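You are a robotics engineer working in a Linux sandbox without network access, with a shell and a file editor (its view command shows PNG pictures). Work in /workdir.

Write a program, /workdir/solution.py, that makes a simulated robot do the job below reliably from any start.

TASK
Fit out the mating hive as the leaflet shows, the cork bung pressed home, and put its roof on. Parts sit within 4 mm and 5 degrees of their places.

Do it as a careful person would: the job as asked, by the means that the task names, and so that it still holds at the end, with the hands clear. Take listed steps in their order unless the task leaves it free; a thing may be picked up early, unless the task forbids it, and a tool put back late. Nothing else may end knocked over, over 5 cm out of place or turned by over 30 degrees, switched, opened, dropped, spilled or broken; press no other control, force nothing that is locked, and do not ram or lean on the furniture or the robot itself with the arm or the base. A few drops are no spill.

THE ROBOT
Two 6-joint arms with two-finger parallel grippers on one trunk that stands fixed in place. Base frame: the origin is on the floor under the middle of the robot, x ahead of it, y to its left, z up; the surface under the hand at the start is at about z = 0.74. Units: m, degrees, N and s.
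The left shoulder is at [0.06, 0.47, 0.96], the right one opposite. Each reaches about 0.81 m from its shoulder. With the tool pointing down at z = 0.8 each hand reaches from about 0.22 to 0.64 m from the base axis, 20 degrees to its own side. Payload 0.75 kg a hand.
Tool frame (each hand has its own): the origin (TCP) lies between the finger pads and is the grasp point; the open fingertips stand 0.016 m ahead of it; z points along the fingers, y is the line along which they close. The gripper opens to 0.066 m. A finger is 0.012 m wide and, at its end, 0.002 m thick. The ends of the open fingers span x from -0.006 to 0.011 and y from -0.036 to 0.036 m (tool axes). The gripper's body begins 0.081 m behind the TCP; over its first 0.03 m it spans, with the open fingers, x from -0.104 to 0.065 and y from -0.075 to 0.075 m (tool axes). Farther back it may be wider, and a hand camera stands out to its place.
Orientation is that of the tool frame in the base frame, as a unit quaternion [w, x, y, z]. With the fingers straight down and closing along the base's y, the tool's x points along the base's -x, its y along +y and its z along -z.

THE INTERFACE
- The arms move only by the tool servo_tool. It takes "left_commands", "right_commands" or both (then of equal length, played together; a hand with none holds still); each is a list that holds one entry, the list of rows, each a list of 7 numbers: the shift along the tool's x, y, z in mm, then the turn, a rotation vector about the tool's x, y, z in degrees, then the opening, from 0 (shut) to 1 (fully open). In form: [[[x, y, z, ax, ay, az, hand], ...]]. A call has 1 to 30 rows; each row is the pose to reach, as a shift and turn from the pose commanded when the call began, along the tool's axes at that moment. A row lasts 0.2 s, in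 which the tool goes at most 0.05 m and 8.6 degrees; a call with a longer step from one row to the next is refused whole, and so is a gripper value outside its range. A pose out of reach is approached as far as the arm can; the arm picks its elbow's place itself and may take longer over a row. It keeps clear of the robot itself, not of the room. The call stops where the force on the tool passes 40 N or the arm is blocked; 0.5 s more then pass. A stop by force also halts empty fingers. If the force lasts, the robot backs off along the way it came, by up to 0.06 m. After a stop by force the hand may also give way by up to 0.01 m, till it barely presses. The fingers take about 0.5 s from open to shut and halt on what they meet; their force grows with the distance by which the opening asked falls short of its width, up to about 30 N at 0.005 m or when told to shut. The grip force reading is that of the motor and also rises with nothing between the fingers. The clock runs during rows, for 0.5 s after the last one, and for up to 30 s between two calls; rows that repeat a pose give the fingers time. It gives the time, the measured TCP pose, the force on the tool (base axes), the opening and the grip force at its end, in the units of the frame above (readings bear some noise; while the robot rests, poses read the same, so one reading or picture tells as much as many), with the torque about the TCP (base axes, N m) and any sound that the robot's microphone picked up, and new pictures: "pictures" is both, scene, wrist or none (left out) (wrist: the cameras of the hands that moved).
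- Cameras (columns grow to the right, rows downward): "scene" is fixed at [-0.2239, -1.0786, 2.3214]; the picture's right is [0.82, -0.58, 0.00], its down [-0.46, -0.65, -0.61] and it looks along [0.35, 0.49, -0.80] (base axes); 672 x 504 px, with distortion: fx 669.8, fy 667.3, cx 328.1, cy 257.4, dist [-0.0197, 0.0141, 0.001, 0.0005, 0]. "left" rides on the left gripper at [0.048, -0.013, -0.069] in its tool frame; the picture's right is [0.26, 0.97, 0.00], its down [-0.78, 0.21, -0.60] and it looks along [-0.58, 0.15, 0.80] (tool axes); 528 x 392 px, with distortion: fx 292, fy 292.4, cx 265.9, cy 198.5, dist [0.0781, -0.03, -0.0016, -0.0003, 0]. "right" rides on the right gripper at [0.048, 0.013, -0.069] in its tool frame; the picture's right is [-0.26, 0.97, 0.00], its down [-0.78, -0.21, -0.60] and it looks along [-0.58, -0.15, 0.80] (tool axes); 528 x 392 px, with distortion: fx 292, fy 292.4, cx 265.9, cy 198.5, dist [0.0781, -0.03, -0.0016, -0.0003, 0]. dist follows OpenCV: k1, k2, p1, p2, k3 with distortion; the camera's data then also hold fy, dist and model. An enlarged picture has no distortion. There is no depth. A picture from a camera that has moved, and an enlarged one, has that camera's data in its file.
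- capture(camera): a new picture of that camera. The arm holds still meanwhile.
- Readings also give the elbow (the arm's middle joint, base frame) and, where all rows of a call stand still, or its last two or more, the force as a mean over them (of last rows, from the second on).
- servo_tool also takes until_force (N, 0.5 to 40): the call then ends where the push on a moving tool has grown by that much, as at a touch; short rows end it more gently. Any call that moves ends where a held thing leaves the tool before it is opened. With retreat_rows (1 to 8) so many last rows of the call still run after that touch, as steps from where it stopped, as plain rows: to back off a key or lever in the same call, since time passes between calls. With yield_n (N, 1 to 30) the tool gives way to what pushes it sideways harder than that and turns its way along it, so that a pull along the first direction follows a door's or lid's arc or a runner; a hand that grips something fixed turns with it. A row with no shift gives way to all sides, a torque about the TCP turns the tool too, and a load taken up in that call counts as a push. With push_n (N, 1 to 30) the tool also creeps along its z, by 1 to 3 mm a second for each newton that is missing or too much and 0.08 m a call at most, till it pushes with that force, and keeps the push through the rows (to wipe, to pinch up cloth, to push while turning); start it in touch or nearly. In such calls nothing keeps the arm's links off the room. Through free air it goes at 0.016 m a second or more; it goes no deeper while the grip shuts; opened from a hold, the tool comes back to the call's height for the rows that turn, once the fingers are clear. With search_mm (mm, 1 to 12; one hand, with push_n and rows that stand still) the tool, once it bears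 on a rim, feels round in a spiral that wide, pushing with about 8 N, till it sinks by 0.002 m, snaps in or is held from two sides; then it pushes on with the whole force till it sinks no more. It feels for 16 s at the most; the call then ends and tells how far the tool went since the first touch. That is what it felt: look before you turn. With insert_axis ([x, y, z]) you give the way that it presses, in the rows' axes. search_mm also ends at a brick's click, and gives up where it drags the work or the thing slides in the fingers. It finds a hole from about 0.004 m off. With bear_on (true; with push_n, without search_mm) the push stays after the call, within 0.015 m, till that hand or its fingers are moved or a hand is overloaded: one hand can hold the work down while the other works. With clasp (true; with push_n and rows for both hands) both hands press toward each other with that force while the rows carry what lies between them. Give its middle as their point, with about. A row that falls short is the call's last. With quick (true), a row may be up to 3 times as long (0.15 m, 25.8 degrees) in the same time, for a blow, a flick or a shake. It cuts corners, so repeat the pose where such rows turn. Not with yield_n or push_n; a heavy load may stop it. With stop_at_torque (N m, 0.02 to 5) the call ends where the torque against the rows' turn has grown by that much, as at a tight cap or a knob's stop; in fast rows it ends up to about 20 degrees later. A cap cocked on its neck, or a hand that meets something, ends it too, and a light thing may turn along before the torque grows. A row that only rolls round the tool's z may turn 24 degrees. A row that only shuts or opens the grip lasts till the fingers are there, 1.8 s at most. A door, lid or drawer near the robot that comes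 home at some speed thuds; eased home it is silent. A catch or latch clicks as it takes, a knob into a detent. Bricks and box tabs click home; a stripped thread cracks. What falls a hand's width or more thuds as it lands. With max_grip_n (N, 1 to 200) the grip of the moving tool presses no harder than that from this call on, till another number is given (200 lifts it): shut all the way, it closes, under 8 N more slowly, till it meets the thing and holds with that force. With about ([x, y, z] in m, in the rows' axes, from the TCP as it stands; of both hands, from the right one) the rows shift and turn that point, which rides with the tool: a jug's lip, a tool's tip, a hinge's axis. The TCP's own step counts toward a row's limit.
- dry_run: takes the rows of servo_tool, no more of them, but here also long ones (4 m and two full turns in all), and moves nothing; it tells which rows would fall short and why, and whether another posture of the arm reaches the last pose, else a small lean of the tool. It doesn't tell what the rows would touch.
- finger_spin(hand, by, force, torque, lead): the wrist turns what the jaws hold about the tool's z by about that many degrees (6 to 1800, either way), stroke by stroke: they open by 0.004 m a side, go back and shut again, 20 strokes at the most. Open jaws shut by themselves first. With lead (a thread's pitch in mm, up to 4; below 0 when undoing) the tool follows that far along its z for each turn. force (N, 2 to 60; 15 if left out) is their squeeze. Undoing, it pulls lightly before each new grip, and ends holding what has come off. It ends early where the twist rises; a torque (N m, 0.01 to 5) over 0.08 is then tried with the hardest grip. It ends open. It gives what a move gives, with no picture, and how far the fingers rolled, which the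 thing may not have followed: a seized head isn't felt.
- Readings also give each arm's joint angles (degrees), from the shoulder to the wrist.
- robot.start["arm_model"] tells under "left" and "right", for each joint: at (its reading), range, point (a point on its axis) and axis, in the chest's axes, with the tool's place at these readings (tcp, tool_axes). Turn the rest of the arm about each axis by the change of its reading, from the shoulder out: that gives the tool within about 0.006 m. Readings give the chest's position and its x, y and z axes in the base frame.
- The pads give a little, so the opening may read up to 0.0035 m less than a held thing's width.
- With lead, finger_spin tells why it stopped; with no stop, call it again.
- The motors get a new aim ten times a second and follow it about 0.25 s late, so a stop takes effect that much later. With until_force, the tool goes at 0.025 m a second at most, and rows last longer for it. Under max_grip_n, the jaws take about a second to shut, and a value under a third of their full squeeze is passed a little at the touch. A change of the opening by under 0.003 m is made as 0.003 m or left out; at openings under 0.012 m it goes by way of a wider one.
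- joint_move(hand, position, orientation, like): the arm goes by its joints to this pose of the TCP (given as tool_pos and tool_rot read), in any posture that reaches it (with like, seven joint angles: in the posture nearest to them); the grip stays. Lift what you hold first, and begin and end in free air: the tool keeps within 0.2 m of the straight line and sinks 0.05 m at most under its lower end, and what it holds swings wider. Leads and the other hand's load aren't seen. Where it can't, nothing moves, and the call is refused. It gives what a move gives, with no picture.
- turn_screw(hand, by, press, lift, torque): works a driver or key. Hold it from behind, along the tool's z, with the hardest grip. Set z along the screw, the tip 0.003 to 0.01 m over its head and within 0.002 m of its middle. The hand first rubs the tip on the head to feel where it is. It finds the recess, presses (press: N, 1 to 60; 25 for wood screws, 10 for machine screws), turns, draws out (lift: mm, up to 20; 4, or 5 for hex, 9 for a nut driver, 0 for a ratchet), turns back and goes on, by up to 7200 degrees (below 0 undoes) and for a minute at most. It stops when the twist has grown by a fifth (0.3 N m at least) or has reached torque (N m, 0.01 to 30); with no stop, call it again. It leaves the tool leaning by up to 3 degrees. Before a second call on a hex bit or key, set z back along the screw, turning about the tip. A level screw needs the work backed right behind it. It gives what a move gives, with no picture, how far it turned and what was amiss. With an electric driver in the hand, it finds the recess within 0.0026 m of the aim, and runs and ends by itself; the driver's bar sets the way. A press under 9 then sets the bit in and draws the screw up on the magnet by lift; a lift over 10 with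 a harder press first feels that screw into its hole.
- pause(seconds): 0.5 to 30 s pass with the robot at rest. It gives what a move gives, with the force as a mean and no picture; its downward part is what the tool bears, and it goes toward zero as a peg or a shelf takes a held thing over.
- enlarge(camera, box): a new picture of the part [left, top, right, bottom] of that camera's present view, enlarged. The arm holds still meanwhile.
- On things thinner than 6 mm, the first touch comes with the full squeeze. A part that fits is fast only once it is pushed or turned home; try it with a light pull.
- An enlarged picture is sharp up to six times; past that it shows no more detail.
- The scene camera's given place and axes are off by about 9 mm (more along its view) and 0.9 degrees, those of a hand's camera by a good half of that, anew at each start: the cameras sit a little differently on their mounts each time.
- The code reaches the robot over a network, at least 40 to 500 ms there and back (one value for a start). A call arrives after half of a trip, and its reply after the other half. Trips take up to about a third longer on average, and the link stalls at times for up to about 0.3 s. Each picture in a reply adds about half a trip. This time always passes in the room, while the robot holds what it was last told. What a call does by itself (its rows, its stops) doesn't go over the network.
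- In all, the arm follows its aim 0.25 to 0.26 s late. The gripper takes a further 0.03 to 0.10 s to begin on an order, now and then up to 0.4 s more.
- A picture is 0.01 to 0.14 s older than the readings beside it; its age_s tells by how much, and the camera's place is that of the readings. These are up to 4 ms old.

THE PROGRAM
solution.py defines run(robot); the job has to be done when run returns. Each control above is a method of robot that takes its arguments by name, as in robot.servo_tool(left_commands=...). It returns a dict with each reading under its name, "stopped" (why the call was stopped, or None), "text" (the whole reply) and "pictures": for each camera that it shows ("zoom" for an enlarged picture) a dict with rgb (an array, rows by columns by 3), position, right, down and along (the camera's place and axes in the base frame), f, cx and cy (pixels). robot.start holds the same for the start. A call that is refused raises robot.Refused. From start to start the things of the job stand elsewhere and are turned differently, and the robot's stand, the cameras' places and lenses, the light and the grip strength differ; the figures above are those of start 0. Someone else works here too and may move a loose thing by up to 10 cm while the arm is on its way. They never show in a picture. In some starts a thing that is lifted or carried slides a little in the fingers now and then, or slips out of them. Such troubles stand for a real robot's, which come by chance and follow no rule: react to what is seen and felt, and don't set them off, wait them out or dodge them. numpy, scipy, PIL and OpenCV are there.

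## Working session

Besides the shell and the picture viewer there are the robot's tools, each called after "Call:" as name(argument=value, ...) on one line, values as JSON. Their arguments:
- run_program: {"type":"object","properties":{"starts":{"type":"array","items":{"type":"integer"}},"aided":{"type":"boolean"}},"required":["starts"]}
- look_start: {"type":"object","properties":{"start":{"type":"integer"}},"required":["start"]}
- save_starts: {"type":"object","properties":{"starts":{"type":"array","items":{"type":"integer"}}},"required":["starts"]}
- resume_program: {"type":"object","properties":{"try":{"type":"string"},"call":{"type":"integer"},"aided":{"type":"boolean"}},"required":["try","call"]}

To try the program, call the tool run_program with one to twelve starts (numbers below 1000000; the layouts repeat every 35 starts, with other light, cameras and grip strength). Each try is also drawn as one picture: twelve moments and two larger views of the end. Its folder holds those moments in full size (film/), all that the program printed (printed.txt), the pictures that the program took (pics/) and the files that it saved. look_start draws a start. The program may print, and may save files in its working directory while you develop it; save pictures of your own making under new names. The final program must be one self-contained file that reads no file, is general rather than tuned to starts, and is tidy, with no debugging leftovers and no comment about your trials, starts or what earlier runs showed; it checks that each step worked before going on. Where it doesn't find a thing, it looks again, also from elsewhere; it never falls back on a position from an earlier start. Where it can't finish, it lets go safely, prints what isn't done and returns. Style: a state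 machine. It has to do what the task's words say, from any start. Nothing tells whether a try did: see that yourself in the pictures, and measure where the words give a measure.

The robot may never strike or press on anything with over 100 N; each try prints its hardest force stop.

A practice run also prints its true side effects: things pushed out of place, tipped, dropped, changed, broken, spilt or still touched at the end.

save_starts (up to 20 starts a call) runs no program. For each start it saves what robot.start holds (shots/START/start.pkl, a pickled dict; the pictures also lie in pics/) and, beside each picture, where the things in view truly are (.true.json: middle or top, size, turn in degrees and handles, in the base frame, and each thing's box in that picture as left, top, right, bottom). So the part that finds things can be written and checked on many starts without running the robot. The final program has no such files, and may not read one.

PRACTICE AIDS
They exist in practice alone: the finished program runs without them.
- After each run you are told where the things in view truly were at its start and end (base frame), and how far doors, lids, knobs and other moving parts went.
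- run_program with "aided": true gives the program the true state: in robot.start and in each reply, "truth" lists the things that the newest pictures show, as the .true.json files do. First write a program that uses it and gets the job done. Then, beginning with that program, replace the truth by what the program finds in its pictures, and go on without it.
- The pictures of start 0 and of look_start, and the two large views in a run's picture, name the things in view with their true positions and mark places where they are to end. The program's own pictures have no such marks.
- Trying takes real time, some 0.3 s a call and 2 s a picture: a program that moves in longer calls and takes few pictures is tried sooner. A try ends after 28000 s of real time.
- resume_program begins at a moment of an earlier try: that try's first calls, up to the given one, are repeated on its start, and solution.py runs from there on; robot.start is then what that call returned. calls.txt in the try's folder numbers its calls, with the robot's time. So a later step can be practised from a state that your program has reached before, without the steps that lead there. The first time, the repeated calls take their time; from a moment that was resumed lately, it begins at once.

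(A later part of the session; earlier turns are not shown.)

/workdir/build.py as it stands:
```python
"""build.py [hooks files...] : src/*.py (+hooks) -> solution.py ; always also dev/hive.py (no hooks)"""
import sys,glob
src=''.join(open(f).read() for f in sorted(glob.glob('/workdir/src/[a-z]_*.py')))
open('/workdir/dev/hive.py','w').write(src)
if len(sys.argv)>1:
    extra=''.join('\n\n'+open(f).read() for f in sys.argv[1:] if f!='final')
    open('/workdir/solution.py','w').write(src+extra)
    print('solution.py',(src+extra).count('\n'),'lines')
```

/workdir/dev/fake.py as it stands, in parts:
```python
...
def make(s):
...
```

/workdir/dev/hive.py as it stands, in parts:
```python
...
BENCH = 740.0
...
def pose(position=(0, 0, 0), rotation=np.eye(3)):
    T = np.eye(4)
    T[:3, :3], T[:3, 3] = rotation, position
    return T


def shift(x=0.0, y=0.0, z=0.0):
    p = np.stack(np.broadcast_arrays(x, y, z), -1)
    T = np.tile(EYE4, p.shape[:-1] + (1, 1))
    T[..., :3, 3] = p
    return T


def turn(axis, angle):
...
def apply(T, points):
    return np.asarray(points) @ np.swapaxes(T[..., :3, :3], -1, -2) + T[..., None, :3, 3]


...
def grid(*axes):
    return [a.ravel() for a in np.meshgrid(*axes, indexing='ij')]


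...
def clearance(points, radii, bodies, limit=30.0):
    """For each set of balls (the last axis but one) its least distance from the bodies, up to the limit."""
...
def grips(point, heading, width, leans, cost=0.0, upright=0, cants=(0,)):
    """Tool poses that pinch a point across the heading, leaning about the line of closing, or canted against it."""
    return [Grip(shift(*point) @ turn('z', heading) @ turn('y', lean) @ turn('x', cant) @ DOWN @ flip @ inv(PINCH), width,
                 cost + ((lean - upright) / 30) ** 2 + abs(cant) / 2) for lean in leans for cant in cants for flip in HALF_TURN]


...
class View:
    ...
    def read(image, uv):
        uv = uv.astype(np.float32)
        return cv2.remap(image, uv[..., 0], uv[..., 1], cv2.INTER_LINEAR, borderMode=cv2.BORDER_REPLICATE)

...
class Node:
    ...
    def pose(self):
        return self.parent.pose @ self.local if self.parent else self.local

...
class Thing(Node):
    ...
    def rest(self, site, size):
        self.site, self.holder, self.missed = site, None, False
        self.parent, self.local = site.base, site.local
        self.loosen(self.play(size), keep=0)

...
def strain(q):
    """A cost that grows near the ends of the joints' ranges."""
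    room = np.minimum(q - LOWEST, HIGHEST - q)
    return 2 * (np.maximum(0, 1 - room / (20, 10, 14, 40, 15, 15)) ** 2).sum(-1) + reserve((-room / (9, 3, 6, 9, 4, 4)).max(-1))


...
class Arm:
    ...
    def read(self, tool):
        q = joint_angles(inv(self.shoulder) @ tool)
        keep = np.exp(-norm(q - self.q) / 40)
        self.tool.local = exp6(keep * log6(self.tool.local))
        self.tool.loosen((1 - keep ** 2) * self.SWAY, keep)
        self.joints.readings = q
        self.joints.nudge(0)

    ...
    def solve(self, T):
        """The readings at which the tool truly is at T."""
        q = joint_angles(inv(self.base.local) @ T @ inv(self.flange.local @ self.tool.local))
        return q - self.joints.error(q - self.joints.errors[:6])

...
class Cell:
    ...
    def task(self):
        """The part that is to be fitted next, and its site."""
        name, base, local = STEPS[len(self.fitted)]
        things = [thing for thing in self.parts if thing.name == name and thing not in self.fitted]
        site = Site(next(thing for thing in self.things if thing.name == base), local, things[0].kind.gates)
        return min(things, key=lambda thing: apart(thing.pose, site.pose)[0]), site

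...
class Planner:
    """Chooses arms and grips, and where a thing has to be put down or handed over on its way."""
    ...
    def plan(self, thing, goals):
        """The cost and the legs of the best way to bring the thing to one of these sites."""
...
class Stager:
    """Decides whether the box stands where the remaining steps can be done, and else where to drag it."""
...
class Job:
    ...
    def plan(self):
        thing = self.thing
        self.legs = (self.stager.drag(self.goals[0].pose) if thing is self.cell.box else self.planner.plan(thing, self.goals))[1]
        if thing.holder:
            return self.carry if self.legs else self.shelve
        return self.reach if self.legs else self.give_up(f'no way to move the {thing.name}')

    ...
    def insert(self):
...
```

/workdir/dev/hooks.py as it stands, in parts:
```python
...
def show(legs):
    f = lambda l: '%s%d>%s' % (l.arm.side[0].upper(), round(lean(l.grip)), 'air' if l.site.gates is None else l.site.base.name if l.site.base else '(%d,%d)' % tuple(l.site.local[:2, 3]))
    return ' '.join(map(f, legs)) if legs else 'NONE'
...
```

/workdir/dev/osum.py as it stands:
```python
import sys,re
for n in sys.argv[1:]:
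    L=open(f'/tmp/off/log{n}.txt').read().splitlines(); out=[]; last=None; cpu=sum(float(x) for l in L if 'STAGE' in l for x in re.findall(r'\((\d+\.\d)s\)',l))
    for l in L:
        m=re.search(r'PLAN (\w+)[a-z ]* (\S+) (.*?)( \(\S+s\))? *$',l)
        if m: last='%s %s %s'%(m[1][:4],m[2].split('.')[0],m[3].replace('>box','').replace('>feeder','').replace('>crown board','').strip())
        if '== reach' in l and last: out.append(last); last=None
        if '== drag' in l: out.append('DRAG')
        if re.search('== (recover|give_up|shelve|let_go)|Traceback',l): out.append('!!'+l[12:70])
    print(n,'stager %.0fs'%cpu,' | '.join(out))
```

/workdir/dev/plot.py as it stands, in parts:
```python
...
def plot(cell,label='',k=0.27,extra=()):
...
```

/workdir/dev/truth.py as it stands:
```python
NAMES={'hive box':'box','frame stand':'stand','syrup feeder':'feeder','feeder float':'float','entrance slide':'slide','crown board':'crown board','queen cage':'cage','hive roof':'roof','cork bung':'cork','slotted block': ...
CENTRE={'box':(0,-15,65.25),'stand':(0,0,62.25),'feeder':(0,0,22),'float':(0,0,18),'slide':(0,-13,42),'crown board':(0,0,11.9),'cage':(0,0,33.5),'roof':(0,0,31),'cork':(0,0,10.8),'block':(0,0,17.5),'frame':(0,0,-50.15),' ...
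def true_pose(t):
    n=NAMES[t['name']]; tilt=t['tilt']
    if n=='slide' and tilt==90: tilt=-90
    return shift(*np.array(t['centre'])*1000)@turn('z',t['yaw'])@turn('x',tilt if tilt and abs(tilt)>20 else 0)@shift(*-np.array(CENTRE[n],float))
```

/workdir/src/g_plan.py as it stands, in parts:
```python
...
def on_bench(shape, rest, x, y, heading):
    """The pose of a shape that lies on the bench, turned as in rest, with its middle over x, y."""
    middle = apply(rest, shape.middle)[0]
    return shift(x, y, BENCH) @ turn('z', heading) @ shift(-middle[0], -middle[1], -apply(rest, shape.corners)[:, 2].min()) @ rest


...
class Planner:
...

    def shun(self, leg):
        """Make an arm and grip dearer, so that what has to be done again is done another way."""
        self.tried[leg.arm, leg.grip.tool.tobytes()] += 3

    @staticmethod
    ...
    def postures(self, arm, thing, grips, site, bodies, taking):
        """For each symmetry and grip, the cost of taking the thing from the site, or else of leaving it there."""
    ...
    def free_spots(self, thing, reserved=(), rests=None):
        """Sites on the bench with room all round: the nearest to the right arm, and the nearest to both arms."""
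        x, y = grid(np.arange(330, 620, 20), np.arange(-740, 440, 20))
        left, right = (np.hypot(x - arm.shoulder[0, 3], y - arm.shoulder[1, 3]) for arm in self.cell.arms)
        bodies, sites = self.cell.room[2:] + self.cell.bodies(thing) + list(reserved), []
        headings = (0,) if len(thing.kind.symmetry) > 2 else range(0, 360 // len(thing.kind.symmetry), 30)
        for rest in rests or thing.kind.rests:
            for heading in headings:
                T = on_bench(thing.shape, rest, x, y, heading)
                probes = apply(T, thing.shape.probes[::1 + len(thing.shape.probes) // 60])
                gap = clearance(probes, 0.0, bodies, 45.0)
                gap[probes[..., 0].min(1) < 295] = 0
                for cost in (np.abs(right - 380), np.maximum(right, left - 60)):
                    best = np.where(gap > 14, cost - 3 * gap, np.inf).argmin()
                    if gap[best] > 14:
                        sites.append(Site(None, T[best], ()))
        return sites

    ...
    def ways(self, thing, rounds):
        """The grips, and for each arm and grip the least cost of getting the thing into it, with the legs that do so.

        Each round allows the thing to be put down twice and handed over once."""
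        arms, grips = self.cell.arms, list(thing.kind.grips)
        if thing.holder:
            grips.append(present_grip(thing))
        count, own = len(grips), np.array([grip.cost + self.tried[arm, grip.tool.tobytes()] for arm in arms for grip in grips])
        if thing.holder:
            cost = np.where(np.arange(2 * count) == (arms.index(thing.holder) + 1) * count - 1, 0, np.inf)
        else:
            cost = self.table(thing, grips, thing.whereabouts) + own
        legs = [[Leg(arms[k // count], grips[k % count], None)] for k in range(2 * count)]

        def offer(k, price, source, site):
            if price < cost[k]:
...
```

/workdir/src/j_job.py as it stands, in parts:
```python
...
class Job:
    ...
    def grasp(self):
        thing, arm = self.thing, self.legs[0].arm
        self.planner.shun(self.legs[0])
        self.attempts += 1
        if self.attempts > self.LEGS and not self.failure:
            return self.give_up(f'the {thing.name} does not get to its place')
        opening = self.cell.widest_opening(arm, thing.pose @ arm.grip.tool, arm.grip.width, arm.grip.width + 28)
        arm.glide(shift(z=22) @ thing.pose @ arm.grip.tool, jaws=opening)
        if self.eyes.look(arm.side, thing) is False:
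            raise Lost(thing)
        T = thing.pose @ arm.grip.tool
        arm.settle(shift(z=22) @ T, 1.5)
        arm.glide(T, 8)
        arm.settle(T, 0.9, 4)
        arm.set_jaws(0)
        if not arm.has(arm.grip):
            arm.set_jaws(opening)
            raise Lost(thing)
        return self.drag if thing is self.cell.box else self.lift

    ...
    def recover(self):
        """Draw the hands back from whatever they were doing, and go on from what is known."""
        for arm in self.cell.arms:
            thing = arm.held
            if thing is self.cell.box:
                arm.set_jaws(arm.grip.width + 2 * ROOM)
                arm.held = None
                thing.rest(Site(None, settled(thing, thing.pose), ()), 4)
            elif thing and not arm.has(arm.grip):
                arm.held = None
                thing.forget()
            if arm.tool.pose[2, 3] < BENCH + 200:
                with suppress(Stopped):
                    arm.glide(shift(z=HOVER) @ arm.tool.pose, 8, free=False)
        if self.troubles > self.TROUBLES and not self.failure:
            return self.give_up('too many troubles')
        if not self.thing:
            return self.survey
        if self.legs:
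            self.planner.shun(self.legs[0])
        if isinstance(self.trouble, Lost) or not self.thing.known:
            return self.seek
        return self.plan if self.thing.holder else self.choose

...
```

```bash
cd /workdir/dev; ls -lat /tmp/off | head -16; python3 osum.py $(find /tmp/off -name 'log*.txt' -mmin -21 | sed 's/[^0-9]//g' | grep .)
```

```text
total 480
drwxr-xr-x 2 agent agent  4096 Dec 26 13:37 .
-rw-r--r-- 1 agent agent 13102 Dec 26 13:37 log.pkl
-rw-r--r-- 1 agent agent 19582 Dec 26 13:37 log19.txt
-rw-r--r-- 1 agent agent 22115 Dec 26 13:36 log18.txt
-rw-r--r-- 1 agent agent 17314 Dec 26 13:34 log17.txt
-rw-r--r-- 1 agent agent 23884 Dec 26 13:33 log16.txt
-rw-r--r-- 1 agent agent 24705 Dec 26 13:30 log4.txt
-rw-r--r-- 1 agent agent 23303 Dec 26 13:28 log15.txt
-rw-r--r-- 1 agent agent 20454 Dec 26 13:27 log9.txt
-rw-r--r-- 1 agent agent 17657 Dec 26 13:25 log8.txt
-rw-r--r-- 1 agent agent 18879 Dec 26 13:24 log7.txt
-rw-r--r-- 1 agent agent 19243 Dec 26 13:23 log14.txt
-rw-r--r-- 1 agent agent 21917 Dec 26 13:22 log11.txt
-rw-r--r-- 1 agent agent 18736 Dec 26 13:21 log10.txt
-rw-r--r-- 1 agent agent 19208 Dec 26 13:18 log6.txt
11 stager 93s feed 0 R0>(410,-620) | cork 0 R0>(330,-740) | cage 0 R0>(450,-360) | feed 55 R55 | DRAG | feed 0 R12 | floa 0 R24 | floa 0 R12 | excl 3 L24 | fram 1 L24 | fram 0 L24 | fram 4 L24 | slid 14 R70>(427,-301) R35>block R12 | slid 7 R35>block R12 | slid 1 R12 | crow 1 L24 | cork 0 R12 | cage 0 R0 | roof 0 R0
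16 stager 191s feed 0 R24 | floa 0 R24 | floa 3 R35 | slid 0 R35>(390,-616) | cork 0 R0>(430,-560) | excl 11 L35>air R24 | DRAG | excl 11 L35>air R24 | fram 9 L35>air R35 | fram 9 L35>air R35 | fram 13 L35>air R24 | slid 15 R35>(328,-2) L90>air R24 | slid 8 L90>air R24 | crow 11 L12>stand R45 | crow 3 R45 | cork 0 R0 | cage 3 R35 | roof 0 R24
8 stager 4s feed 0 R0 | floa 0 R0 | floa 0 R12 | excl 11 L35>air R24 | fram 9 L35>air R35 | fram 2 L45 | fram 5 L24 | slid 0 R45 | crow 10 L0>stand L45 | crow 4 L45 | cork 0 R0 | cage 2 R24 | roof 0 R24
10 stager 51s cork 0 R0>(430,-560) | feed 1 R35 | DRAG | feed 0 R12 | floa 0 R12 | floa 0 R0 | excl 2 L24 | fram 0 L24 | fram 0 L24 | fram 2 L12 | slid 9 R35>block R4 | slid 2 R4 | crow 1 L24 | cork 0 R12 | cage 0 R12 | roof 0 R0
7 stager 38s feed 0 R24 | floa 0 R12 | DRAG | floa 0 R12 | floa 0 R0 | excl 1 R24 | fram 1 R24 | fram 1 R35 | fram 6 R35 | slid 9 R45>block R4 | slid 0 R4 | crow 9 L12>stand R35 | crow 3 R35 | cork 0 R0 | cage 13 R85>(330,-6) R35 | cage 3 R35 | roof 0 R12
18 stager 46s feed 0 R0 | floa 0 R0 | DRAG | floa 0 R12 | floa 0 R0 | excl 2 R24 | fram 7 L24>stand R24 | fram 1 R24 | fram 7 L24>stand R24 | fram 1 R24 | fram 11 L24>stand R24 | fram 4 R24 | slid 9 R35>block R4 | slid 0 R4 | crow 6 L12>stand R12 | crow 0 R12 | cork 0 R0 | cage 0 R0 | roof 0 R0
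14 stager 38s feed 3 R35 | floa 0 R12>(430,-380) | floa 2 R24 | DRAG | floa 0 R0 | floa 0 R12 | excl 6 L45 | fram 2 L45 | fram 1 L35 | fram 4 L24 | slid 9 R25>block R12 | slid 1 R12 | crow 9 L12>stand R35 | crow 2 R35 | cork 0 R0 | cage 0 R0 | roof 0 R0
15 stager 130s feed 1 R35 | floa 1 R24 | cork 0 R0>(390,-280) | floa 54 R45 | DRAG | floa 0 R12 | excl 2 L24 | fram 1 L35 | fram 9 L35>air R35 | fram 13 L35>air R24 | cork 0 R0>(430,-560) | cage 0 R0>(390,-660) | slid NONE (8.0s) | DRAG | slid 15 R90>(330,-3) L70>air R24 | slid 8 L70>air R24 | crow 15 L35>(490,40) R24 | !!== recover crown board Stuck('no free way for the left arm | !!== recover crown board Stuck('no free way for the left arm | !!== recover crown board Stuck('no free way for the left arm | !!== recover crown board Stuck('no free way for the left arm | !!== recover crown board Stuck('no free way for the left arm | !!== recover crown board Stuck('no free way for the left arm | !!== recover crown board Stuck('no free way for the left arm | !!== recover crown board Stuck('no free way for the left arm | !!== recover crown board Stuck('no free way for the left arm | !!== recover crown board Stuck('no free way for the left arm | !!== recover crown board Stuck('no free way for the left arm | !!== recover crown board Stuck('no free way for the left arm | !!== recover crown board Stuck('no free way for the left arm | !!== recover crown board Stuck('no free way for the left arm | !!== recover crown board Stuck('no free way for the left arm | !!== recover crown board Stuck('no free way for the left arm | !!== recover crown board Stuck('no free way for the left arm | !!== recover crown board Stuck('no free way for the left arm | !!== recover crown board Stuck('no free way for the left arm | !!== recover crown board Stuck('no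 free way for the left arm | !!== recover crown board Stuck('no free way for the left arm | !!== recover crown board Stuck('no free way for the left arm | !!== recover crown board Stuck('no free way for the left arm | !!== recover crown board Stuck('no free way for the left arm | !!== recover crown board Stuck('no free way for the left arm | !!== recover crown board Stuck('no free way for the left arm | !!== give_up crown board too many troubles  | !!== shelve crown board 
4 stager 102s floa 0 R0>(410,-620) | floa 0 R0>(330,-740) | slid 0 R70>(430,-696) | cage 0 R0>(430,-540) | feed 15 R35>(370,-60) R0 | DRAG | feed 15 R35>(350,-40) R0 | feed 0 R0 | floa 0 R0 | floa 0 R0 | excl 11 L35>air R24 | fram 9 L35>air R35 | fram 9 L35>air R35 | fram 13 L35>air R24 | slid 7 R35>block R12 | slid 1 R12 | crow 9 L0>stand R45 | crow 3 R45 | cork 3 R35 | cage 0 R0 | roof 0 R0
19 stager 38s cork 0 R0>(390,-660) | feed 108 R0>(370,-220) R55 | DRAG | feed 0 R12 | floa 0 R12 | floa 0 R24 | excl 2 L24 | fram 0 L24 | fram 0 L24 | fram 2 L12 | slid 13 R70>(370,-216) R35>block R12 | slid 7 R35>block R12 | slid 0 R12 | crow 1 L24 | cork 0 R12 | cage 0 R0 | roof 0 R12
17 stager 20s feed 0 R12 | DRAG | feed 0 R12 | floa 0 R0 | floa 0 R12 | excl 1 L24 | fram 1 L35 | fram 4 L45 | fram 15 L35>air R24 | slid 8 R55>air L35 | crow 1 L24 | cork 0 L0 | cage 1 R12 | roof 0 R24
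9 stager 64s feed 0 R0 | floa 0 R0 | floa 0 R0 | cork 0 R24>(330,-740) | excl 4 R35 | DRAG | excl 4 R35 | fram 2 R35 | fram 2 R45 | fram 13 L35>stand R35 | fram 5 R35 | slid 7 R45>block R12 | slid 0 R12 | crow 9 L12>stand R35 | crow 3 R35 | cork 0 R0 | cage 0 R0 | roof 0 R0
```

```bash
cd /workdir/dev; grep -n "STAGE (\|PLAN crown\|== carry crown" /tmp/off/log15.txt | head -20 | cut -c1-140; cat > /tmp/x.py <<'EOF'
import sys; sys.path.insert(0,'/workdir/dev')
from plot import *
import re
cell=make(15); P=Planner(cell); S=Stager(cell,P)
xy=[float(v) for v in re.findall(r'STAGE \(array\(\[(.*?)\]',open('/tmp/off/log15.txt').read())[-1].split(',')]
cell.box.local[:2,3]=xy
for n,p in (('cork',(430,-560)),('cage',(390,-660))): [t for t in cell.things if t.name==n][0].local[:2,3]=p
for i in range(8): t,site=cell.task(); t.rest(site,1); cell.fitted.append(t)
t,site=cell.task(); c,legs=P.plan(t,[site]); print(c,show(legs), legs[0].site.pose[:3,3], t.pose[:3,3])
arm,grip,s=legs[0]; T0=t.pose
cv2.imwrite('/workdir/pics/a.png',plot(cell,'',0.6))
for name,T in (('start',shift(z=45)@T0),('goal',shift(z=37)@s.pose),('goal+50',shift(z=87)@s.pose),('goal+110',shift(z=147)@s.pose)):
      q=arm.solve(T@grip.tool)
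      balls=arm.balls(q,16); pr=apply(T,t.shape.probes)
      B=[('room%d'%i,[r]) for i,r in enumerate(cell.room)]+[(x.name,[(x.shape,x.pose)]) for x in cell.things if x.known and x is not t]
      print(name,arm.side,q.round(),strain(q),{n:round(float(v),1) for n,b in B for v in [clearance(*balls,b,30.).min()] if v<25},{n:round(float(v),1) for n,b in B for v in [clearance(pr,0.,b,30.).min()] if v<25})
EOF
python3 /tmp/x.py
```

```text
5:   5    8.2 STAGE (array([380., -60.]), ['cork']) (13.1s)
28:  21   41.2 STAGE (array([380., -60.]), ['cork']) (11.6s)
58:  38   78.9 STAGE (array([380., -60.]), ['cork']) (14.9s)
84:  52  106.9 STAGE (array([380., -60.]), []) (14.3s)
266: 184  401.9 STAGE (array([ 380., -180.]), ['cork', 'cage']) (27.5s)
287: 198  428.7 STAGE (array([ 380., -160.]), ['cage']) (16.8s)
309: 211  453.6 STAGE (array([ 380., -160.]), []) (24.4s)
379: 265  573.0 PLAN crown board 15.2 L35>(490,40) R24>box 
381: 265  573.0 PLAN crown board 15.2 L35>(490,40) R24>box 
389: 272  587.7 == carry crown board 
392: 274  594.1 PLAN crown board 12.0 L35>(490,40) R24>box 
393: 274  594.1 == carry crown board 
395: 275  596.4 PLAN crown board 12.0 L35>(490,40) R24>box 
396: 275  596.4 == carry crown board 
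398: 276  598.7 PLAN crown board 12.0 L35>(490,40) R24>box 
399: 276  598.7 == carry crown board 
401: 276  598.7 PLAN crown board 12.0 L35>(490,40) R24>box 
402: 276  598.7 == carry crown board 
404: 276  598.7 PLAN crown board 12.0 L35>(490,40) R24>box 
405: 276  598.7 == carry crown board 
15.216646611715912 L35>(490,40) R24>box [490.  40. 740.] [472.  438.  740.1]
start left [-1. 50. 67. -6. 97. -9.] 0.0 {'room2': 22.4} {}
goal left [-49.  43.  83.  28.  23. 138.] 0.9020981122706571 {'stand': 9.3} {'stand': -1.5}
goal+50 left [-49.  37.  82.  23.  29. 144.] 0.16990366364279186 {} {'stand': -1.5}
goal+110 left [-49.  32.  79.  18.  37. 150.] 0.0 {} {'stand': 22.8}
```

View /workdir/pics/a.png

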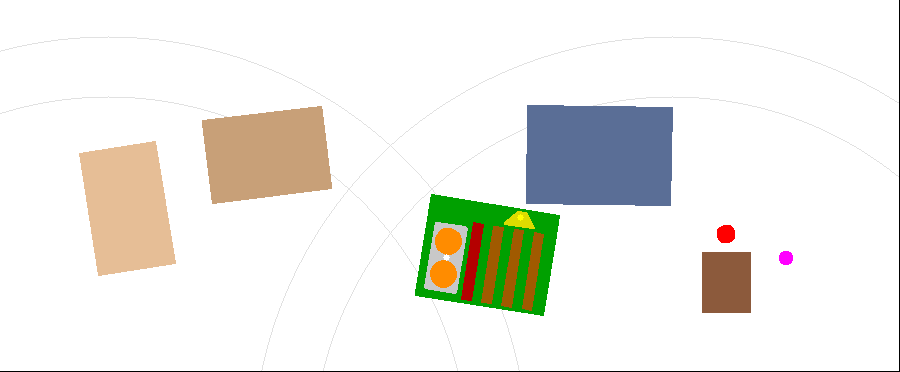

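```bash
cd /workdir; cat /tmp/o2.txt | tail -3; python3 dev/osum.py 13 | cut -c1-900; python3 - <<'EOF'
import sys; sys.path.insert(0,'/workdir/dev'); from ed import sub
sub('g_plan.py',
'''            for heading in headings:
                T = on_bench(thing.shape, rest, x, y, heading)
                probes = apply(T, thing.shape.probes[::1 + len(thing.shape.probes) // 60])
''','''            half = np.ptp(apply(rest, thing.shape.corners)[:, :2], axis=0) / 2
            footprint = np.stack(grid(*[np.linspace(-h, h, 2 + int(h / 10)) for h in half], [3]), 1)
            for heading in headings:
                T = on_bench(thing.shape, rest, x, y, heading)
                probes = apply(shift(x, y, BENCH) @ turn('z', heading), footprint)
''',
'''    def shun(self, leg):
        """Make an arm and grip dearer, so that what has to be done again is done another way."""
        self.tried[leg.arm, leg.grip.tool.tobytes()] += 3
''','''    def shun(self, arm, T, cost):
        """Make a grip or a site, given by its pose, dearer for an arm, so that what is done again is done another way."""
        self.tried[arm, T.round().tobytes()] += cost

    def shunned(self, arm, T):
        return self.tried[arm, T.round().tobytes()]
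''',
"grip.cost + self.tried[arm, grip.tool.tobytes()]", "grip.cost + self.shunned(arm, grip.tool)")
EOF
grep -n "def table" -A6 src/g_plan.py
```

```text
The hive is fitted out and roofed.
fitted 12 troubles 0 calls 385 cpu 1219
13 871.7999999999994
13 stager 94s feed 7 R0>(350,-20) L35 | feed 1 L35 | floa 9 R0>(330,-20) L35 | floa 3 L35 | floa 6 R0>(330,-20) L24 | floa 0 L24 | slid 0 R70>(410,-576) | excl 12 L35>air R35 | DRAG | excl 11 L35>air R24 | fram 10 L24>air R35 | fram 11 L24>air R35 | fram 19 L0>stand L35>air R24 | fram 13 L35>air R24 | slid 8 R35>block R4 | slid 1 R4 | crow 6 L12>(410,0) R12 | DRAG | crow 2 L24 | cork 0 L12 | cage 0 R12 | roof 1 R24
53:    def table(self, thing, grips, site, taking=True):
54-        """The cost at a site for each arm and grip, in one row, at the best symmetry."""
55-        bodies = self.cell.room + self.cell.bodies(thing)
56-        return np.concatenate([self.postures(arm, thing, grips, site, bodies, taking).min(0) for arm in self.cell.arms])
57-
58-    def free_spots(self, thing, reserved=(), rests=None):
59-        """Sites on the bench with room all round: the nearest to the right arm, and the nearest to both arms."""
```

```bash
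cd /workdir; python3 - <<'EOF'
import sys; sys.path.insert(0,'/workdir/dev'); from ed import sub
sub('g_plan.py',
'''    def shun(self, arm, T, cost):
        """Make a grip or a site, given by its pose, dearer for an arm, so that what is done again is done another way."""
        self.tried[arm, T.round().tobytes()] += cost

    def shunned(self, arm, T):
        return self.tried[arm, T.round().tobytes()]
''','''    def shun(self, arm, tool):
        """Make a tool pose, on a thing or at a site, dearer for an arm, so that a new try goes another way."""
        self.tried[arm, tool.tobytes()] += 1

    def shunned(self, arm, tool):
        return 4 * self.tried[arm, tool.tobytes()]
''',
'''        return np.concatenate([self.postures(arm, thing, grips, site, bodies, taking).min(0) for arm in self.cell.arms])
''','''        cost = np.array([self.postures(arm, thing, grips, site, bodies, taking).min(0) for arm in self.cell.arms])
        if grips[-1].leeway:
            cost[:, -1] += self.shunned(thing.holder, site.local @ thing.holder.grip.tool)
        return cost.ravel()
''')
sub('j_job.py',
"        self.planner.shun(self.legs[0])\n        self.attempts", "        self.planner.shun(arm, self.legs[0].grip.tool)\n        self.attempts",
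'''        if self.legs:
            self.planner.shun(self.legs[0])
''','''        for arm, grip, site in (self.legs or [])[:2]:
            self.planner.shun(arm, site.local @ arm.grip.tool if arm.held else grip.tool)
''')
EOF
python3 build.py dev/truth.py dev/hooks.py dev/aided.py; cd dev; export OMP_NUM_THREADS=1 OPENBLAS_NUM_THREADS=1; (python3 offline.py 15 > /tmp/o1.txt 2>&1 &  python3 offline.py 16  > /tmp/o2.txt 2>&1; wait); cat /tmp/o1.txt /tmp/o2.txt | paste - - - | cut -c1-200; python3 osum.py 15 16 | cut -c1-900
```

```text
solution.py 2167 lines
The hive is fitted out and roofed.	fitted 12 troubles 0 calls 334 cpu 175	15 738.0999999999993
The hive is fitted out and roofed.	fitted 12 troubles 0 calls 337 cpu 308	16 744.1999999999992
15 stager 98s feed 1 R35 | floa 1 R24 | cork 0 R0>(430,-560) | floa 54 R45 | DRAG | floa 0 R12 | excl 2 L24 | fram 1 L35 | fram 9 L35>air R35 | fram 13 L35>air R24 | cage 0 R0>(390,-660) | slid NONE (7.1s) | DRAG | slid 15 R90>(330,-3) L70>air R24 | slid 8 L70>air R24 | crow 1 L24 | DRAG | crow 1 L24 | cork 0 R12 | cage 0 R0 | roof 0 R0
16 stager 217s feed 0 R24 | floa 0 R24 | floa 3 R35 | slid 0 R35>(390,-616) | cork 0 R0>(430,-540) | excl 11 L35>air R24 | DRAG | excl 11 L35>air R24 | fram 9 L35>air R35 | fram 9 L35>air R35 | fram 13 L35>air R24 | slid 15 R35>(328,-2) L90>air R24 | slid 8 L90>air R24 | crow 11 L12>stand R45 | crow 3 R45 | cork 0 R0 | cage 3 R35 | roof 0 R24
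```

```bash
cd /workdir; python3 build.py dev/truth.py dev/hooks.py
```

```text
solution.py 2144 lines
```

Call:
run_program(starts=[105,107,108,109,111,113,117,118,120,121,122,124], aided=true)

```text
start 105: the program ran to its end; ended at 2817 s after 1975 calls; force stops 0; side effects: none; picture: runs/017_start105/film.png
truly, at the start (base frame, m): hive box middle [0.395, -0.098, 0.805], turned 3.0 degrees; comb frame middle [0.361, 0.202, 0.814], turned -85.0 degrees; comb frame middle [0.365, 0.153, 0.814], turned -85.0 degrees; comb frame middle [0.369, 0.103, 0.814], turned -85.0 degrees; queen excluder middle [0.373, 0.053, 0.809], turned -85.0 degrees; syrup feeder middle [0.306, -0.278, 0.762], turned 10.0 degrees; feeder float middle [0.304, -0.387, 0.758], turned 133.0 degrees; feeder float middle [0.411, -0.244, 0.758], turned -104.0 degrees; entrance slide middle [0.404, -0.647, 0.744], turned -79.0 degrees; crown board middle [0.409, 0.383, 0.752], turned -83.0 degrees; queen cage middle [0.349, -0.43, 0.749], turned 4.0 degrees; hive roof middle [0.566, -0.444, 0.771], turned -70.0 degrees; cork bung middle [0.595, -0.071, 0.751], turned 36.0 degrees; frame stand middle [0.367, 0.128, 0.802], turned -85.0 degrees; slotted block middle [0.367, -0.503, 0.757], turned -88.0 degrees
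truly, at the end (base frame, m): hive box middle [0.39, -0.081, 0.805], turned 0.0 degrees; comb frame middle [0.311, -0.067, 0.814], turned 180.0 degrees; syrup feeder middle [0.458, -0.067, 0.84], turned 180.0 degrees; feeder float middle [0.459, -0.095, 0.84], turned -45.0 degrees; entrance slide middle [0.345, -0.15, 0.796], turned 0.0 degrees; crown board middle [0.389, -0.067, 0.877], turned 0.0 degrees; hive roof middle [0.389, -0.066, 0.892], turned 179.0 degrees; cork bung middle [0.456, -0.068, 0.877], turned -39.0 degrees; slotted block middle [0.362, -0.503, 0.757], turned -87.0 degrees
The hive is fitted out and roofed.
fitted 12 troubles 5 calls 1975 cpu 677

start 107: the program ran to its end; ended at 2280 s after 1236 calls; force stops 0; side effects: none; picture: runs/017_start107/film.png
truly, at the start (base frame, m): hive box middle [0.513, -0.159, 0.805], turned -88.0 degrees; comb frame middle [0.417, 0.151, 0.814], turned -85.0 degrees; comb frame middle [0.422, 0.101, 0.814], turned -85.0 degrees; comb frame middle [0.426, 0.051, 0.814], turned -85.0 degrees; queen excluder middle [0.431, 0.001, 0.809], turned -85.0 degrees; syrup feeder middle [0.34, -0.335, 0.762], turned 152.0 degrees; feeder float middle [0.441, -0.364, 0.758], turned -83.0 degrees; feeder float middle [0.428, -0.445, 0.758], turned 58.0 degrees; entrance slide middle [0.643, -0.324, 0.744], turned 31.0 degrees; crown board middle [0.441, 0.307, 0.752], turned -159.0 degrees; queen cage middle [0.384, -0.237, 0.773], turned -39.0 degrees; hive roof middle [0.614, -0.547, 0.771], turned 81.0 degrees; cork bung middle [0.36, -0.108, 0.751], turned -40.0 degrees; frame stand middle [0.424, 0.076, 0.802], turned -85.0 degrees; slotted block middle [0.405, -0.555, 0.757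], turned -90.0 degrees
truly, at the end (base frame, m): hive box middle [0.513, -0.156, 0.805], turned -88.0 degrees; entrance slide middle [0.443, -0.113, 0.796], turned -88.0 degrees; crown board middle [0.528, -0.155, 0.877], turned -88.0 degrees; hive roof middle [0.527, -0.155, 0.892], turned 92.0 degrees; slotted block middle [0.405, -0.555, 0.757], turned -90.0 degrees
The hive is fitted out and roofed.
fitted 12 troubles 2 calls 1236 cpu 431

start 108: the program ran to its end; ended at 1073 s after 600 calls; force stops 0; side effects: none; picture: runs/017_start108/film.png
truly, at the start (base frame, m): hive box middle [0.48, -0.016, 0.805], turned -88.0 degrees; comb frame middle [0.481, 0.292, 0.814], turned -92.0 degrees; comb frame middle [0.479, 0.242, 0.814], turned -92.0 degrees; comb frame middle [0.477, 0.192, 0.814], turned -92.0 degrees; queen excluder middle [0.475, 0.142, 0.809], turned -92.0 degrees; syrup feeder middle [0.321, -0.117, 0.762], turned -176.0 degrees; feeder float middle [0.472, -0.235, 0.758], turned -99.0 degrees; feeder float middle [0.373, -0.291, 0.758], turned -109.0 degrees; entrance slide middle [0.406, -0.365, 0.765], turned 5.0 degrees; crown board middle [0.452, 0.439, 0.752], turned -10.0 degrees; queen cage middle [0.638, -0.102, 0.773], turned 44.0 degrees; hive roof middle [0.617, -0.454, 0.771], turned -116.0 degrees; cork bung middle [0.584, -0.209, 0.751], turned -44.0 degrees; frame stand middle [0.478, 0.217, 0.802], turned -92.0 degrees; slotted block middle [0.372, -0.404, 0.757], turned -87.0 degrees
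truly, at the end (base frame, m): hive box middle [0.48, -0.015, 0.805], turned -88.0 degrees; comb frame middle [0.493, 0.065, 0.814], turned -88.0 degrees; syrup feeder middle [0.498, -0.082, 0.84], turned -87.0 degrees; feeder float middle [0.469, -0.084, 0.84], turned 28.0 degrees; entrance slide middle [0.41, 0.027, 0.796], turned -88.0 degrees; crown board middle [0.495, -0.013, 0.877], turned -88.0 degrees; queen cage middle [0.494, 0.048, 0.854], turned -14.0 degrees; hive roof middle [0.494, -0.014, 0.892], turned -88.0 degrees; slotted block middle [0.372, -0.404, 0.757], turned -87.0 degrees
The hive is fitted out and roofed.
fitted 12 troubles 0 calls 600 cpu 206

start 109: the program ran to its end; ended at 171 s after 56 calls; force stops 0; side effects: none; picture: runs/017_start109/film.png
truly, at the start (base frame, m): hive box middle [0.417, -0.096, 0.805], turned 0.0 degrees; comb frame middle [0.426, 0.235, 0.814], turned -74.0 degrees; comb frame middle [0.44, 0.187, 0.814], turned -74.0 degrees; comb frame middle [0.454, 0.139, 0.814], turned -74.0 degrees; queen excluder middle [0.469, 0.091, 0.809], turned -74.0 degrees; syrup feeder middle [0.585, -0.039, 0.762], turned -179.0 degrees; feeder float middle [0.393, -0.243, 0.758], turned 89.0 degrees; feeder float middle [0.471, -0.281, 0.758], turned 8.0 degrees; entrance slide middle [0.323, -0.349, 0.744], turned -118.0 degrees; crown board middle [0.493, 0.463, 0.752], turned 95.0 degrees; queen cage middle [0.331, -0.232, 0.773], turned -42.0 degrees; hive roof middle [0.627, -0.406, 0.771], turned 81.0 degrees; cork bung middle [0.68, -0.169, 0.751], turned 99.0 degrees; frame stand middle [0.447, 0.163, 0.802], turned -74.0 degrees
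truly, at the end (base frame, m): hive box middle [0.417, -0.096, 0.805], turned 0.0 degrees; comb frame middle [0.426, 0.235, 0.814], turned -74.0 degrees; comb frame middle [0.44, 0.187, 0.814], turned -74.0 degrees; comb frame middle [0.454, 0.139, 0.814], turned -74.0 degrees; queen excluder middle [0.469, 0.091, 0.809], turned -74.0 degrees; syrup feeder middle [0.585, -0.039, 0.762], turned -179.0 degrees; feeder float middle [0.393, -0.243, 0.758], turned 89.0 degrees; feeder float middle [0.471, -0.281, 0.758], turned 8.0 degrees; entrance slide middle [0.323, -0.349, 0.744], turned -118.0 degrees; crown board middle [0.493, 0.463, 0.752], turned 95.0 degrees; queen cage middle [0.331, -0.232, 0.773], turned -42.0 degrees; hive roof middle [0.627, -0.406, 0.771], turned 81.0 degrees; cork bung middle [0.68, -0.169, 0.751], turned 99.0 degrees; slotted block middle [0.405, -0.455, 0.757], turned -90.0 degrees
Not done: feeder, float, float, excluder, frame, frame, frame, slide, crown board, cork, cage, roof (no way to move the feeder).
fitted 0 troubles 0 calls 56 cpu 65

start 111: the program ran to its end; ended at 1340 s after 586 calls; force stops 0; side effects: none; picture: runs/017_start111/film.png
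truly, at the start (base frame, m): hive box middle [0.445, -0.17, 0.805], turned -90.0 degrees; comb frame middle [0.458, 0.156, 0.814], turned -80.0 degrees; comb frame middle [0.467, 0.107, 0.814], turned -80.0 degrees; comb frame middle [0.476, 0.058, 0.814], turned -80.0 degrees; queen excluder middle [0.485, 0.009, 0.809], turned -80.0 degrees; syrup feeder middle [0.431, -0.706, 0.762], turned -64.0 degrees; feeder float middle [0.296, -0.13, 0.758], turned 39.0 degrees; feeder float middle [0.637, -0.18, 0.758], turned -134.0 degrees; entrance slide middle [0.36, -0.385, 0.744], turned 142.0 degrees; crown board middle [0.56, 0.37, 0.752], turned -116.0 degrees; queen cage middle [0.288, -0.242, 0.773], turned 104.0 degrees; hive roof middle [0.573, -0.47, 0.771], turned 78.0 degrees; cork bung middle [0.28, -0.325, 0.751], turned -49.0 degrees; frame stand middle [0.471, 0.083, 0.802], turned -80.0 degrees
truly, at the end (base frame, m): hive box middle [0.447, -0.167, 0.805], turned -91.0 degrees; entrance slide middle [0.379, -0.12, 0.796], turned -91.0 degrees; crown board middle [0.461, -0.167, 0.877], turned -91.0 degrees; hive roof middle [0.461, -0.166, 0.892], turned -91.0 degrees; slotted block middle [0.355, -0.555, 0.757], turned -90.0 degrees
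The hive is fitted out and roofed.
fitted 12 troubles 0 calls 586 cpu 241

start 113: the program ran to its end; ended at 1163 s after 580 calls; force stops 0; side effects: none; picture: runs/017_start113/film.png
truly, at the start (base frame, m): hive box middle [0.478, -0.057, 0.805], turned -91.0 degrees; comb frame middle [0.49, 0.266, 0.814], turned -90.0 degrees; comb frame middle [0.49, 0.216, 0.814], turned -90.0 degrees; comb frame middle [0.49, 0.166, 0.814], turned -90.0 degrees; queen excluder middle [0.49, 0.116, 0.809], turned -90.0 degrees; syrup feeder middle [0.32, -0.25, 0.762], turned -112.0 degrees; feeder float middle [0.312, -0.37, 0.758], turned 134.0 degrees; feeder float middle [0.442, -0.401, 0.758], turned 24.0 degrees; entrance slide middle [0.319, -0.575, 0.753], turned -129.0 degrees; crown board middle [0.383, 0.382, 0.752], turned 3.0 degrees; queen cage middle [0.456, -0.512, 0.773], turned -120.0 degrees; hive roof middle [0.583, -0.352, 0.771], turned 85.0 degrees; cork bung middle [0.347, -0.04, 0.751], turned 79.0 degrees; slotted block middle [0.33, -0.465, 0.757], turned -92.0 degrees; frame stand middle [0.49, 0.191, 0.802], turned -90.0 degrees; leaflet middle [0.802, -0.353, 0.873], turned -91.0 degrees
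truly, at the end (base frame, m): hive box middle [0.478, -0.055, 0.805], turned -91.0 degrees; comb frame middle [0.495, 0.023, 0.814], turned -91.0 degrees; syrup feeder middle [0.493, -0.124, 0.84], turned 89.0 degrees; feeder float middle [0.466, -0.124, 0.84], turned 9.0 degrees; entrance slide middle [0.41, -0.009, 0.796], turned -91.0 degrees; crown board middle [0.494, -0.054, 0.877], turned -91.0 degrees; hive roof middle [0.493, -0.055, 0.892], turned 89.0 degrees; cork bung middle [0.494, -0.122, 0.876], turned 95.0 degrees; slotted block middle [0.33, -0.465, 0.757], turned -92.0 degrees
The hive is fitted out and roofed.
fitted 12 troubles 0 calls 580 cpu 211

start 117: the program ran to its end; ended at 1260 s after 624 calls; force stops 0; side effects: none; picture: runs/017_start117/film.png
truly, at the start (base frame, m): hive box middle [0.507, -0.019, 0.805], turned -84.0 degrees; comb frame middle [0.397, 0.291, 0.814], turned -93.0 degrees; comb frame middle [0.394, 0.241, 0.814], turned -93.0 degrees; comb frame middle [0.392, 0.191, 0.814], turned -93.0 degrees; queen excluder middle [0.389, 0.141, 0.809], turned -93.0 degrees; syrup feeder middle [0.437, -0.262, 0.762], turned -78.0 degrees; feeder float middle [0.325, -0.3, 0.758], turned 174.0 degrees; feeder float middle [0.589, -0.253, 0.758], turned 147.0 degrees; entrance slide middle [0.341, -0.027, 0.744], turned -157.0 degrees; crown board middle [0.541, 0.454, 0.752], turned 89.0 degrees; queen cage middle [0.314, -0.16, 0.773], turned 16.0 degrees; hive roof middle [0.618, -0.409, 0.771], turned -179.0 degrees; cork bung middle [0.466, -0.167, 0.751], turned 175.0 degrees; frame stand middle [0.393, 0.216, 0.802], turned -93.0 degrees
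truly, at the end (base frame, m): hive box middle [0.505, -0.018, 0.805], turned -84.0 degrees; comb frame middle [0.513, 0.061, 0.814], turned -84.0 degrees; syrup feeder middle [0.527, -0.085, 0.84], turned -84.0 degrees; feeder float middle [0.501, -0.088, 0.84], turned -1.0 degrees; entrance slide middle [0.433, 0.019, 0.796], turned -84.0 degrees; crown board middle [0.521, -0.016, 0.877], turned -84.0 degrees; queen cage middle [0.516, 0.046, 0.854], turned -175.0 degrees; hive roof middle [0.52, -0.018, 0.892], turned 96.0 degrees; slotted block middle [0.405, -0.405, 0.757], turned -90.0 degrees
The hive is fitted out and roofed.
fitted 12 troubles 0 calls 624 cpu 247

start 118: the program ran to its end; ended at 1653 s after 818 calls; force stops 0; side effects: none; picture: runs/017_start118/film.png
truly, at the start (base frame, m): hive box middle [0.561, -0.024, 0.805], turned 101.0 degrees; comb frame middle [0.392, 0.307, 0.814], turned -110.0 degrees; comb frame middle [0.375, 0.259, 0.814], turned -110.0 degrees; comb frame middle [0.358, 0.212, 0.814], turned -110.0 degrees; queen excluder middle [0.342, 0.165, 0.809], turned -110.0 degrees; syrup feeder middle [0.341, -0.234, 0.762], turned -91.0 degrees; feeder float middle [0.327, -0.31, 0.758], turned -77.0 degrees; feeder float middle [0.533, -0.218, 0.758], turned -55.0 degrees; entrance slide middle [0.334, -0.094, 0.744], turned -76.0 degrees; crown board middle [0.51, 0.527, 0.752], turned 47.0 degrees; queen cage middle [0.289, -0.491, 0.773], turned 135.0 degrees; hive roof middle [0.566, -0.385, 0.771], turned -170.0 degrees; cork bung middle [0.324, 0.052, 0.751], turned -1.0 degrees; frame stand middle [0.367, 0.236, 0.802], turned -110.0 degrees; slotted block middle [0.355, -0.405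, 0.757], turned -90.0 degrees
truly, at the end (base frame, m): hive box middle [0.435, -0.191, 0.805], turned 101.0 degrees; crown board middle [0.421, -0.194, 0.877], turned 101.0 degrees; hive roof middle [0.419, -0.194, 0.892], turned -79.0 degrees; slotted block middle [0.354, -0.405, 0.757], turned -90.0 degrees
The hive is fitted out and roofed.
fitted 12 troubles 0 calls 818 cpu 436

start 120: the program ran to its end; ended at 234 s after 86 calls; force stops 0; side effects: none; picture: runs/017_start120/film.png
truly, at the start (base frame, m): hive box middle [0.546, -0.085, 0.805], turned 81.0 degrees; comb frame middle [0.553, 0.279, 0.814], turned -83.0 degrees; comb frame middle [0.559, 0.23, 0.814], turned -83.0 degrees; comb frame middle [0.565, 0.18, 0.814], turned -83.0 degrees; queen excluder middle [0.571, 0.13, 0.809], turned -83.0 degrees; syrup feeder middle [0.405, -0.26, 0.762], turned -90.0 degrees; feeder float middle [0.332, -0.341, 0.758], turned 33.0 degrees; feeder float middle [0.412, -0.365, 0.758], turned -155.0 degrees; entrance slide middle [0.319, -0.416, 0.744], turned -3.0 degrees; crown board middle [0.472, 0.438, 0.752], turned 9.0 degrees; queen cage middle [0.324, -0.194, 0.773], turned -40.0 degrees; hive roof middle [0.561, -0.349, 0.771], turned -91.0 degrees; cork bung middle [0.383, -0.134, 0.751], turned 153.0 degrees; slotted block middle [0.405, -0.455, 0.757], turned -90.0 degrees
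truly, at the end (base frame, m): hive box middle [0.626, -0.09, 0.805], turned 82.0 degrees; comb frame middle [0.553, 0.279, 0.814], turned -83.0 degrees; comb frame middle [0.559, 0.23, 0.814], turned -83.0 degrees; comb frame middle [0.565, 0.18, 0.814], turned -83.0 degrees; queen excluder middle [0.571, 0.13, 0.809], turned -83.0 degrees; syrup feeder middle [0.386, -0.656, 0.762], turned -150.0 degrees; feeder float middle [0.332, -0.341, 0.758], turned 33.0 degrees; feeder float middle [0.412, -0.365, 0.758], turned -155.0 degrees; entrance slide middle [0.319, -0.416, 0.744], turned -3.0 degrees; crown board middle [0.472, 0.438, 0.752], turned 9.0 degrees; queen cage middle [0.324, -0.194, 0.773], turned -40.0 degrees; hive roof middle [0.561, -0.349, 0.771], turned -91.0 degrees; cork bung middle [0.383, -0.134, 0.751], turned 153.0 degrees; slotted block middle [0.405, -0.455, 0.757], turned -90.0 degrees
Not done: feeder, float, float, excluder, frame, frame, frame, slide, crown board, cork, cage, roof (not found: box).
fitted 0 troubles 1 calls 86 cpu 83

start 121: the program ran to its end; ended at 1315 s after 516 calls; force stops 0; side effects: hive slide on the floor; picture: runs/017_start121/film.png
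truly, at the start (base frame, m): hive box middle [0.656, -0.116, 0.805], turned 172.0 degrees; comb frame middle [0.51, 0.179, 0.814], turned -90.0 degrees; comb frame middle [0.51, 0.129, 0.814], turned -90.0 degrees; comb frame middle [0.51, 0.079, 0.814], turned -90.0 degrees; queen excluder middle [0.511, 0.029, 0.809], turned -90.0 degrees; syrup feeder middle [0.489, -0.333, 0.762], turned -88.0 degrees; feeder float middle [0.38, -0.378, 0.758], turned -35.0 degrees; feeder float middle [0.446, -0.213, 0.758], turned 145.0 degrees; entrance slide middle [0.367, -0.478, 0.744], turned 176.0 degrees; crown board middle [0.522, 0.373, 0.752], turned 38.0 degrees; queen cage middle [0.728, -0.29, 0.773], turned 85.0 degrees; hive roof middle [0.67, -0.532, 0.771], turned -69.0 degrees; cork bung middle [0.433, -0.145, 0.751], turned 74.0 degrees; frame stand middle [0.51, 0.104, 0.802], turned -90.0 degrees
truly, at the end (base frame, m): hive box middle [0.505, -0.322, 0.805], turned 172.0 degrees; comb frame middle [0.581, -0.348, 0.814], turned 172.0 degrees; comb frame middle [0.548, -0.342, 0.814], turned 172.0 degrees; comb frame middle [0.514, -0.337, 0.814], turned 171.0 degrees; queen excluder middle [0.48, -0.333, 0.809], turned -8.0 degrees; syrup feeder middle [0.437, -0.327, 0.84], turned 172.0 degrees; feeder float middle [0.439, -0.299, 0.84], turned 48.0 degrees; feeder float middle [0.433, -0.352, 0.84], turned -43.0 degrees; crown board middle [0.522, 0.373, 0.752], turned 38.0 degrees; queen cage middle [0.728, -0.29, 0.773], turned 85.0 degrees; hive roof middle [0.67, -0.532, 0.771], turned -69.0 degrees; cork bung middle [0.433, -0.145, 0.751], turned 74.0 degrees; slotted block middle [0.455, -0.505, 0.757], turned -90.0 degrees
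Not done: slide, crown board, cork, cage, roof (not found: slide).
fitted 7 troubles 3 calls 516 cpu 475

start 122: the program ran to its end; ended at 152 s after 51 calls; force stops 0; side effects: none; picture: runs/017_start122/film.png
truly, at the start (base frame, m): hive box middle [0.544, -0.06, 0.805], turned 163.0 degrees; comb frame middle [0.402, 0.332, 0.814], turned -97.0 degrees; comb frame middle [0.396, 0.282, 0.814], turned -97.0 degrees; comb frame middle [0.39, 0.233, 0.814], turned -97.0 degrees; queen excluder middle [0.384, 0.183, 0.809], turned -97.0 degrees; syrup feeder middle [0.326, -0.159, 0.762], turned 31.0 degrees; feeder float middle [0.361, -0.289, 0.758], turned 136.0 degrees; feeder float middle [0.309, -0.497, 0.758], turned 125.0 degrees; entrance slide middle [0.3, -0.391, 0.764], turned 89.0 degrees; crown board middle [0.542, 0.494, 0.752], turned -169.0 degrees; queen cage middle [0.465, -0.519, 0.773], turned 20.0 degrees; hive roof middle [0.582, -0.315, 0.771], turned 178.0 degrees; frame stand middle [0.393, 0.257, 0.802], turned -97.0 degrees; slotted block middle [0.34, -0.397, 0.757], turned -91.0 degrees
truly, at the end (base frame, m): hive box middle [0.544, -0.06, 0.805], turned 163.0 degrees; comb frame middle [0.402, 0.332, 0.814], turned -97.0 degrees; comb frame middle [0.396, 0.282, 0.814], turned -97.0 degrees; comb frame middle [0.39, 0.233, 0.814], turned -97.0 degrees; queen excluder middle [0.384, 0.183, 0.809], turned -97.0 degrees; syrup feeder middle [0.326, -0.159, 0.762], turned 31.0 degrees; feeder float middle [0.361, -0.289, 0.758], turned 136.0 degrees; feeder float middle [0.309, -0.497, 0.758], turned 125.0 degrees; entrance slide middle [0.3, -0.391, 0.764], turned 89.0 degrees; crown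 board middle [0.542, 0.494, 0.752], turned -169.0 degrees; queen cage middle [0.465, -0.519, 0.773], turned 20.0 degrees; hive roof middle [0.582, -0.315, 0.771], turned 178.0 degrees; cork bung middle [0.535, 0.141, 0.751], turned 104.0 degrees; slotted block middle [0.34, -0.397, 0.757], turned -91.0 degrees; frame stand middle [0.393, 0.257, 0.802], turned -97.0 degrees
Not done: feeder, float, float, excluder, frame, frame, frame, slide, crown board, cork, cage, roof (not found: stand).
fitted 0 troubles 0 calls 51 cpu 51

start 124: the program ran to its end; ended at 1150 s after 606 calls; force stops 0; side effects: none; picture: runs/017_start124/film.png
truly, at the start (base frame, m): hive box middle [0.529, -0.025, 0.805], turned 3.0 degrees; comb frame middle [0.559, 0.267, 0.814], turned -86.0 degrees; comb frame middle [0.563, 0.217, 0.814], turned -86.0 degrees; comb frame middle [0.567, 0.168, 0.814], turned -86.0 degrees; queen excluder middle [0.57, 0.118, 0.809], turned -86.0 degrees; syrup feeder middle [0.359, -0.232, 0.762], turned -22.0 degrees; feeder float middle [0.39, -0.549, 0.758], turned 4.0 degrees; feeder float middle [0.457, -0.287, 0.758], turned -93.0 degrees; entrance slide middle [0.569, -0.443, 0.744], turned 77.0 degrees; crown board middle [0.515, 0.421, 0.752], turned 17.0 degrees; queen cage middle [0.449, -0.518, 0.773], turned 109.0 degrees; hive roof middle [0.624, -0.299, 0.771], turned -175.0 degrees; cork bung middle [0.343, -0.059, 0.751], turned -134.0 degrees; frame stand middle [0.565, 0.193, 0.802], turned -86.0 degrees; slotted block middle [0.405, -0.405, 0.757], turned -90.0 degrees
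truly, at the end (base frame, m): hive box middle [0.401, -0.057, 0.805], turned 2.0 degrees; syrup feeder middle [0.469, -0.039, 0.84], turned -178.0 degrees; feeder float middle [0.47, -0.064, 0.84], turned 90.0 degrees; entrance slide middle [0.36, -0.127, 0.796], turned 2.0 degrees; crown board middle [0.401, -0.041, 0.877], turned 2.0 degrees; queen cage middle [0.34, -0.043, 0.854], turned -147.0 degrees; hive roof middle [0.4, -0.041, 0.892], turned -178.0 degrees; cork bung middle [0.469, -0.038, 0.876], turned 95.0 degrees; slotted block middle [0.405, -0.405, 0.757], turned -90.0 degrees
The hive is fitted out and roofed.
fitted 12 troubles 0 calls 606 cpu 246
```

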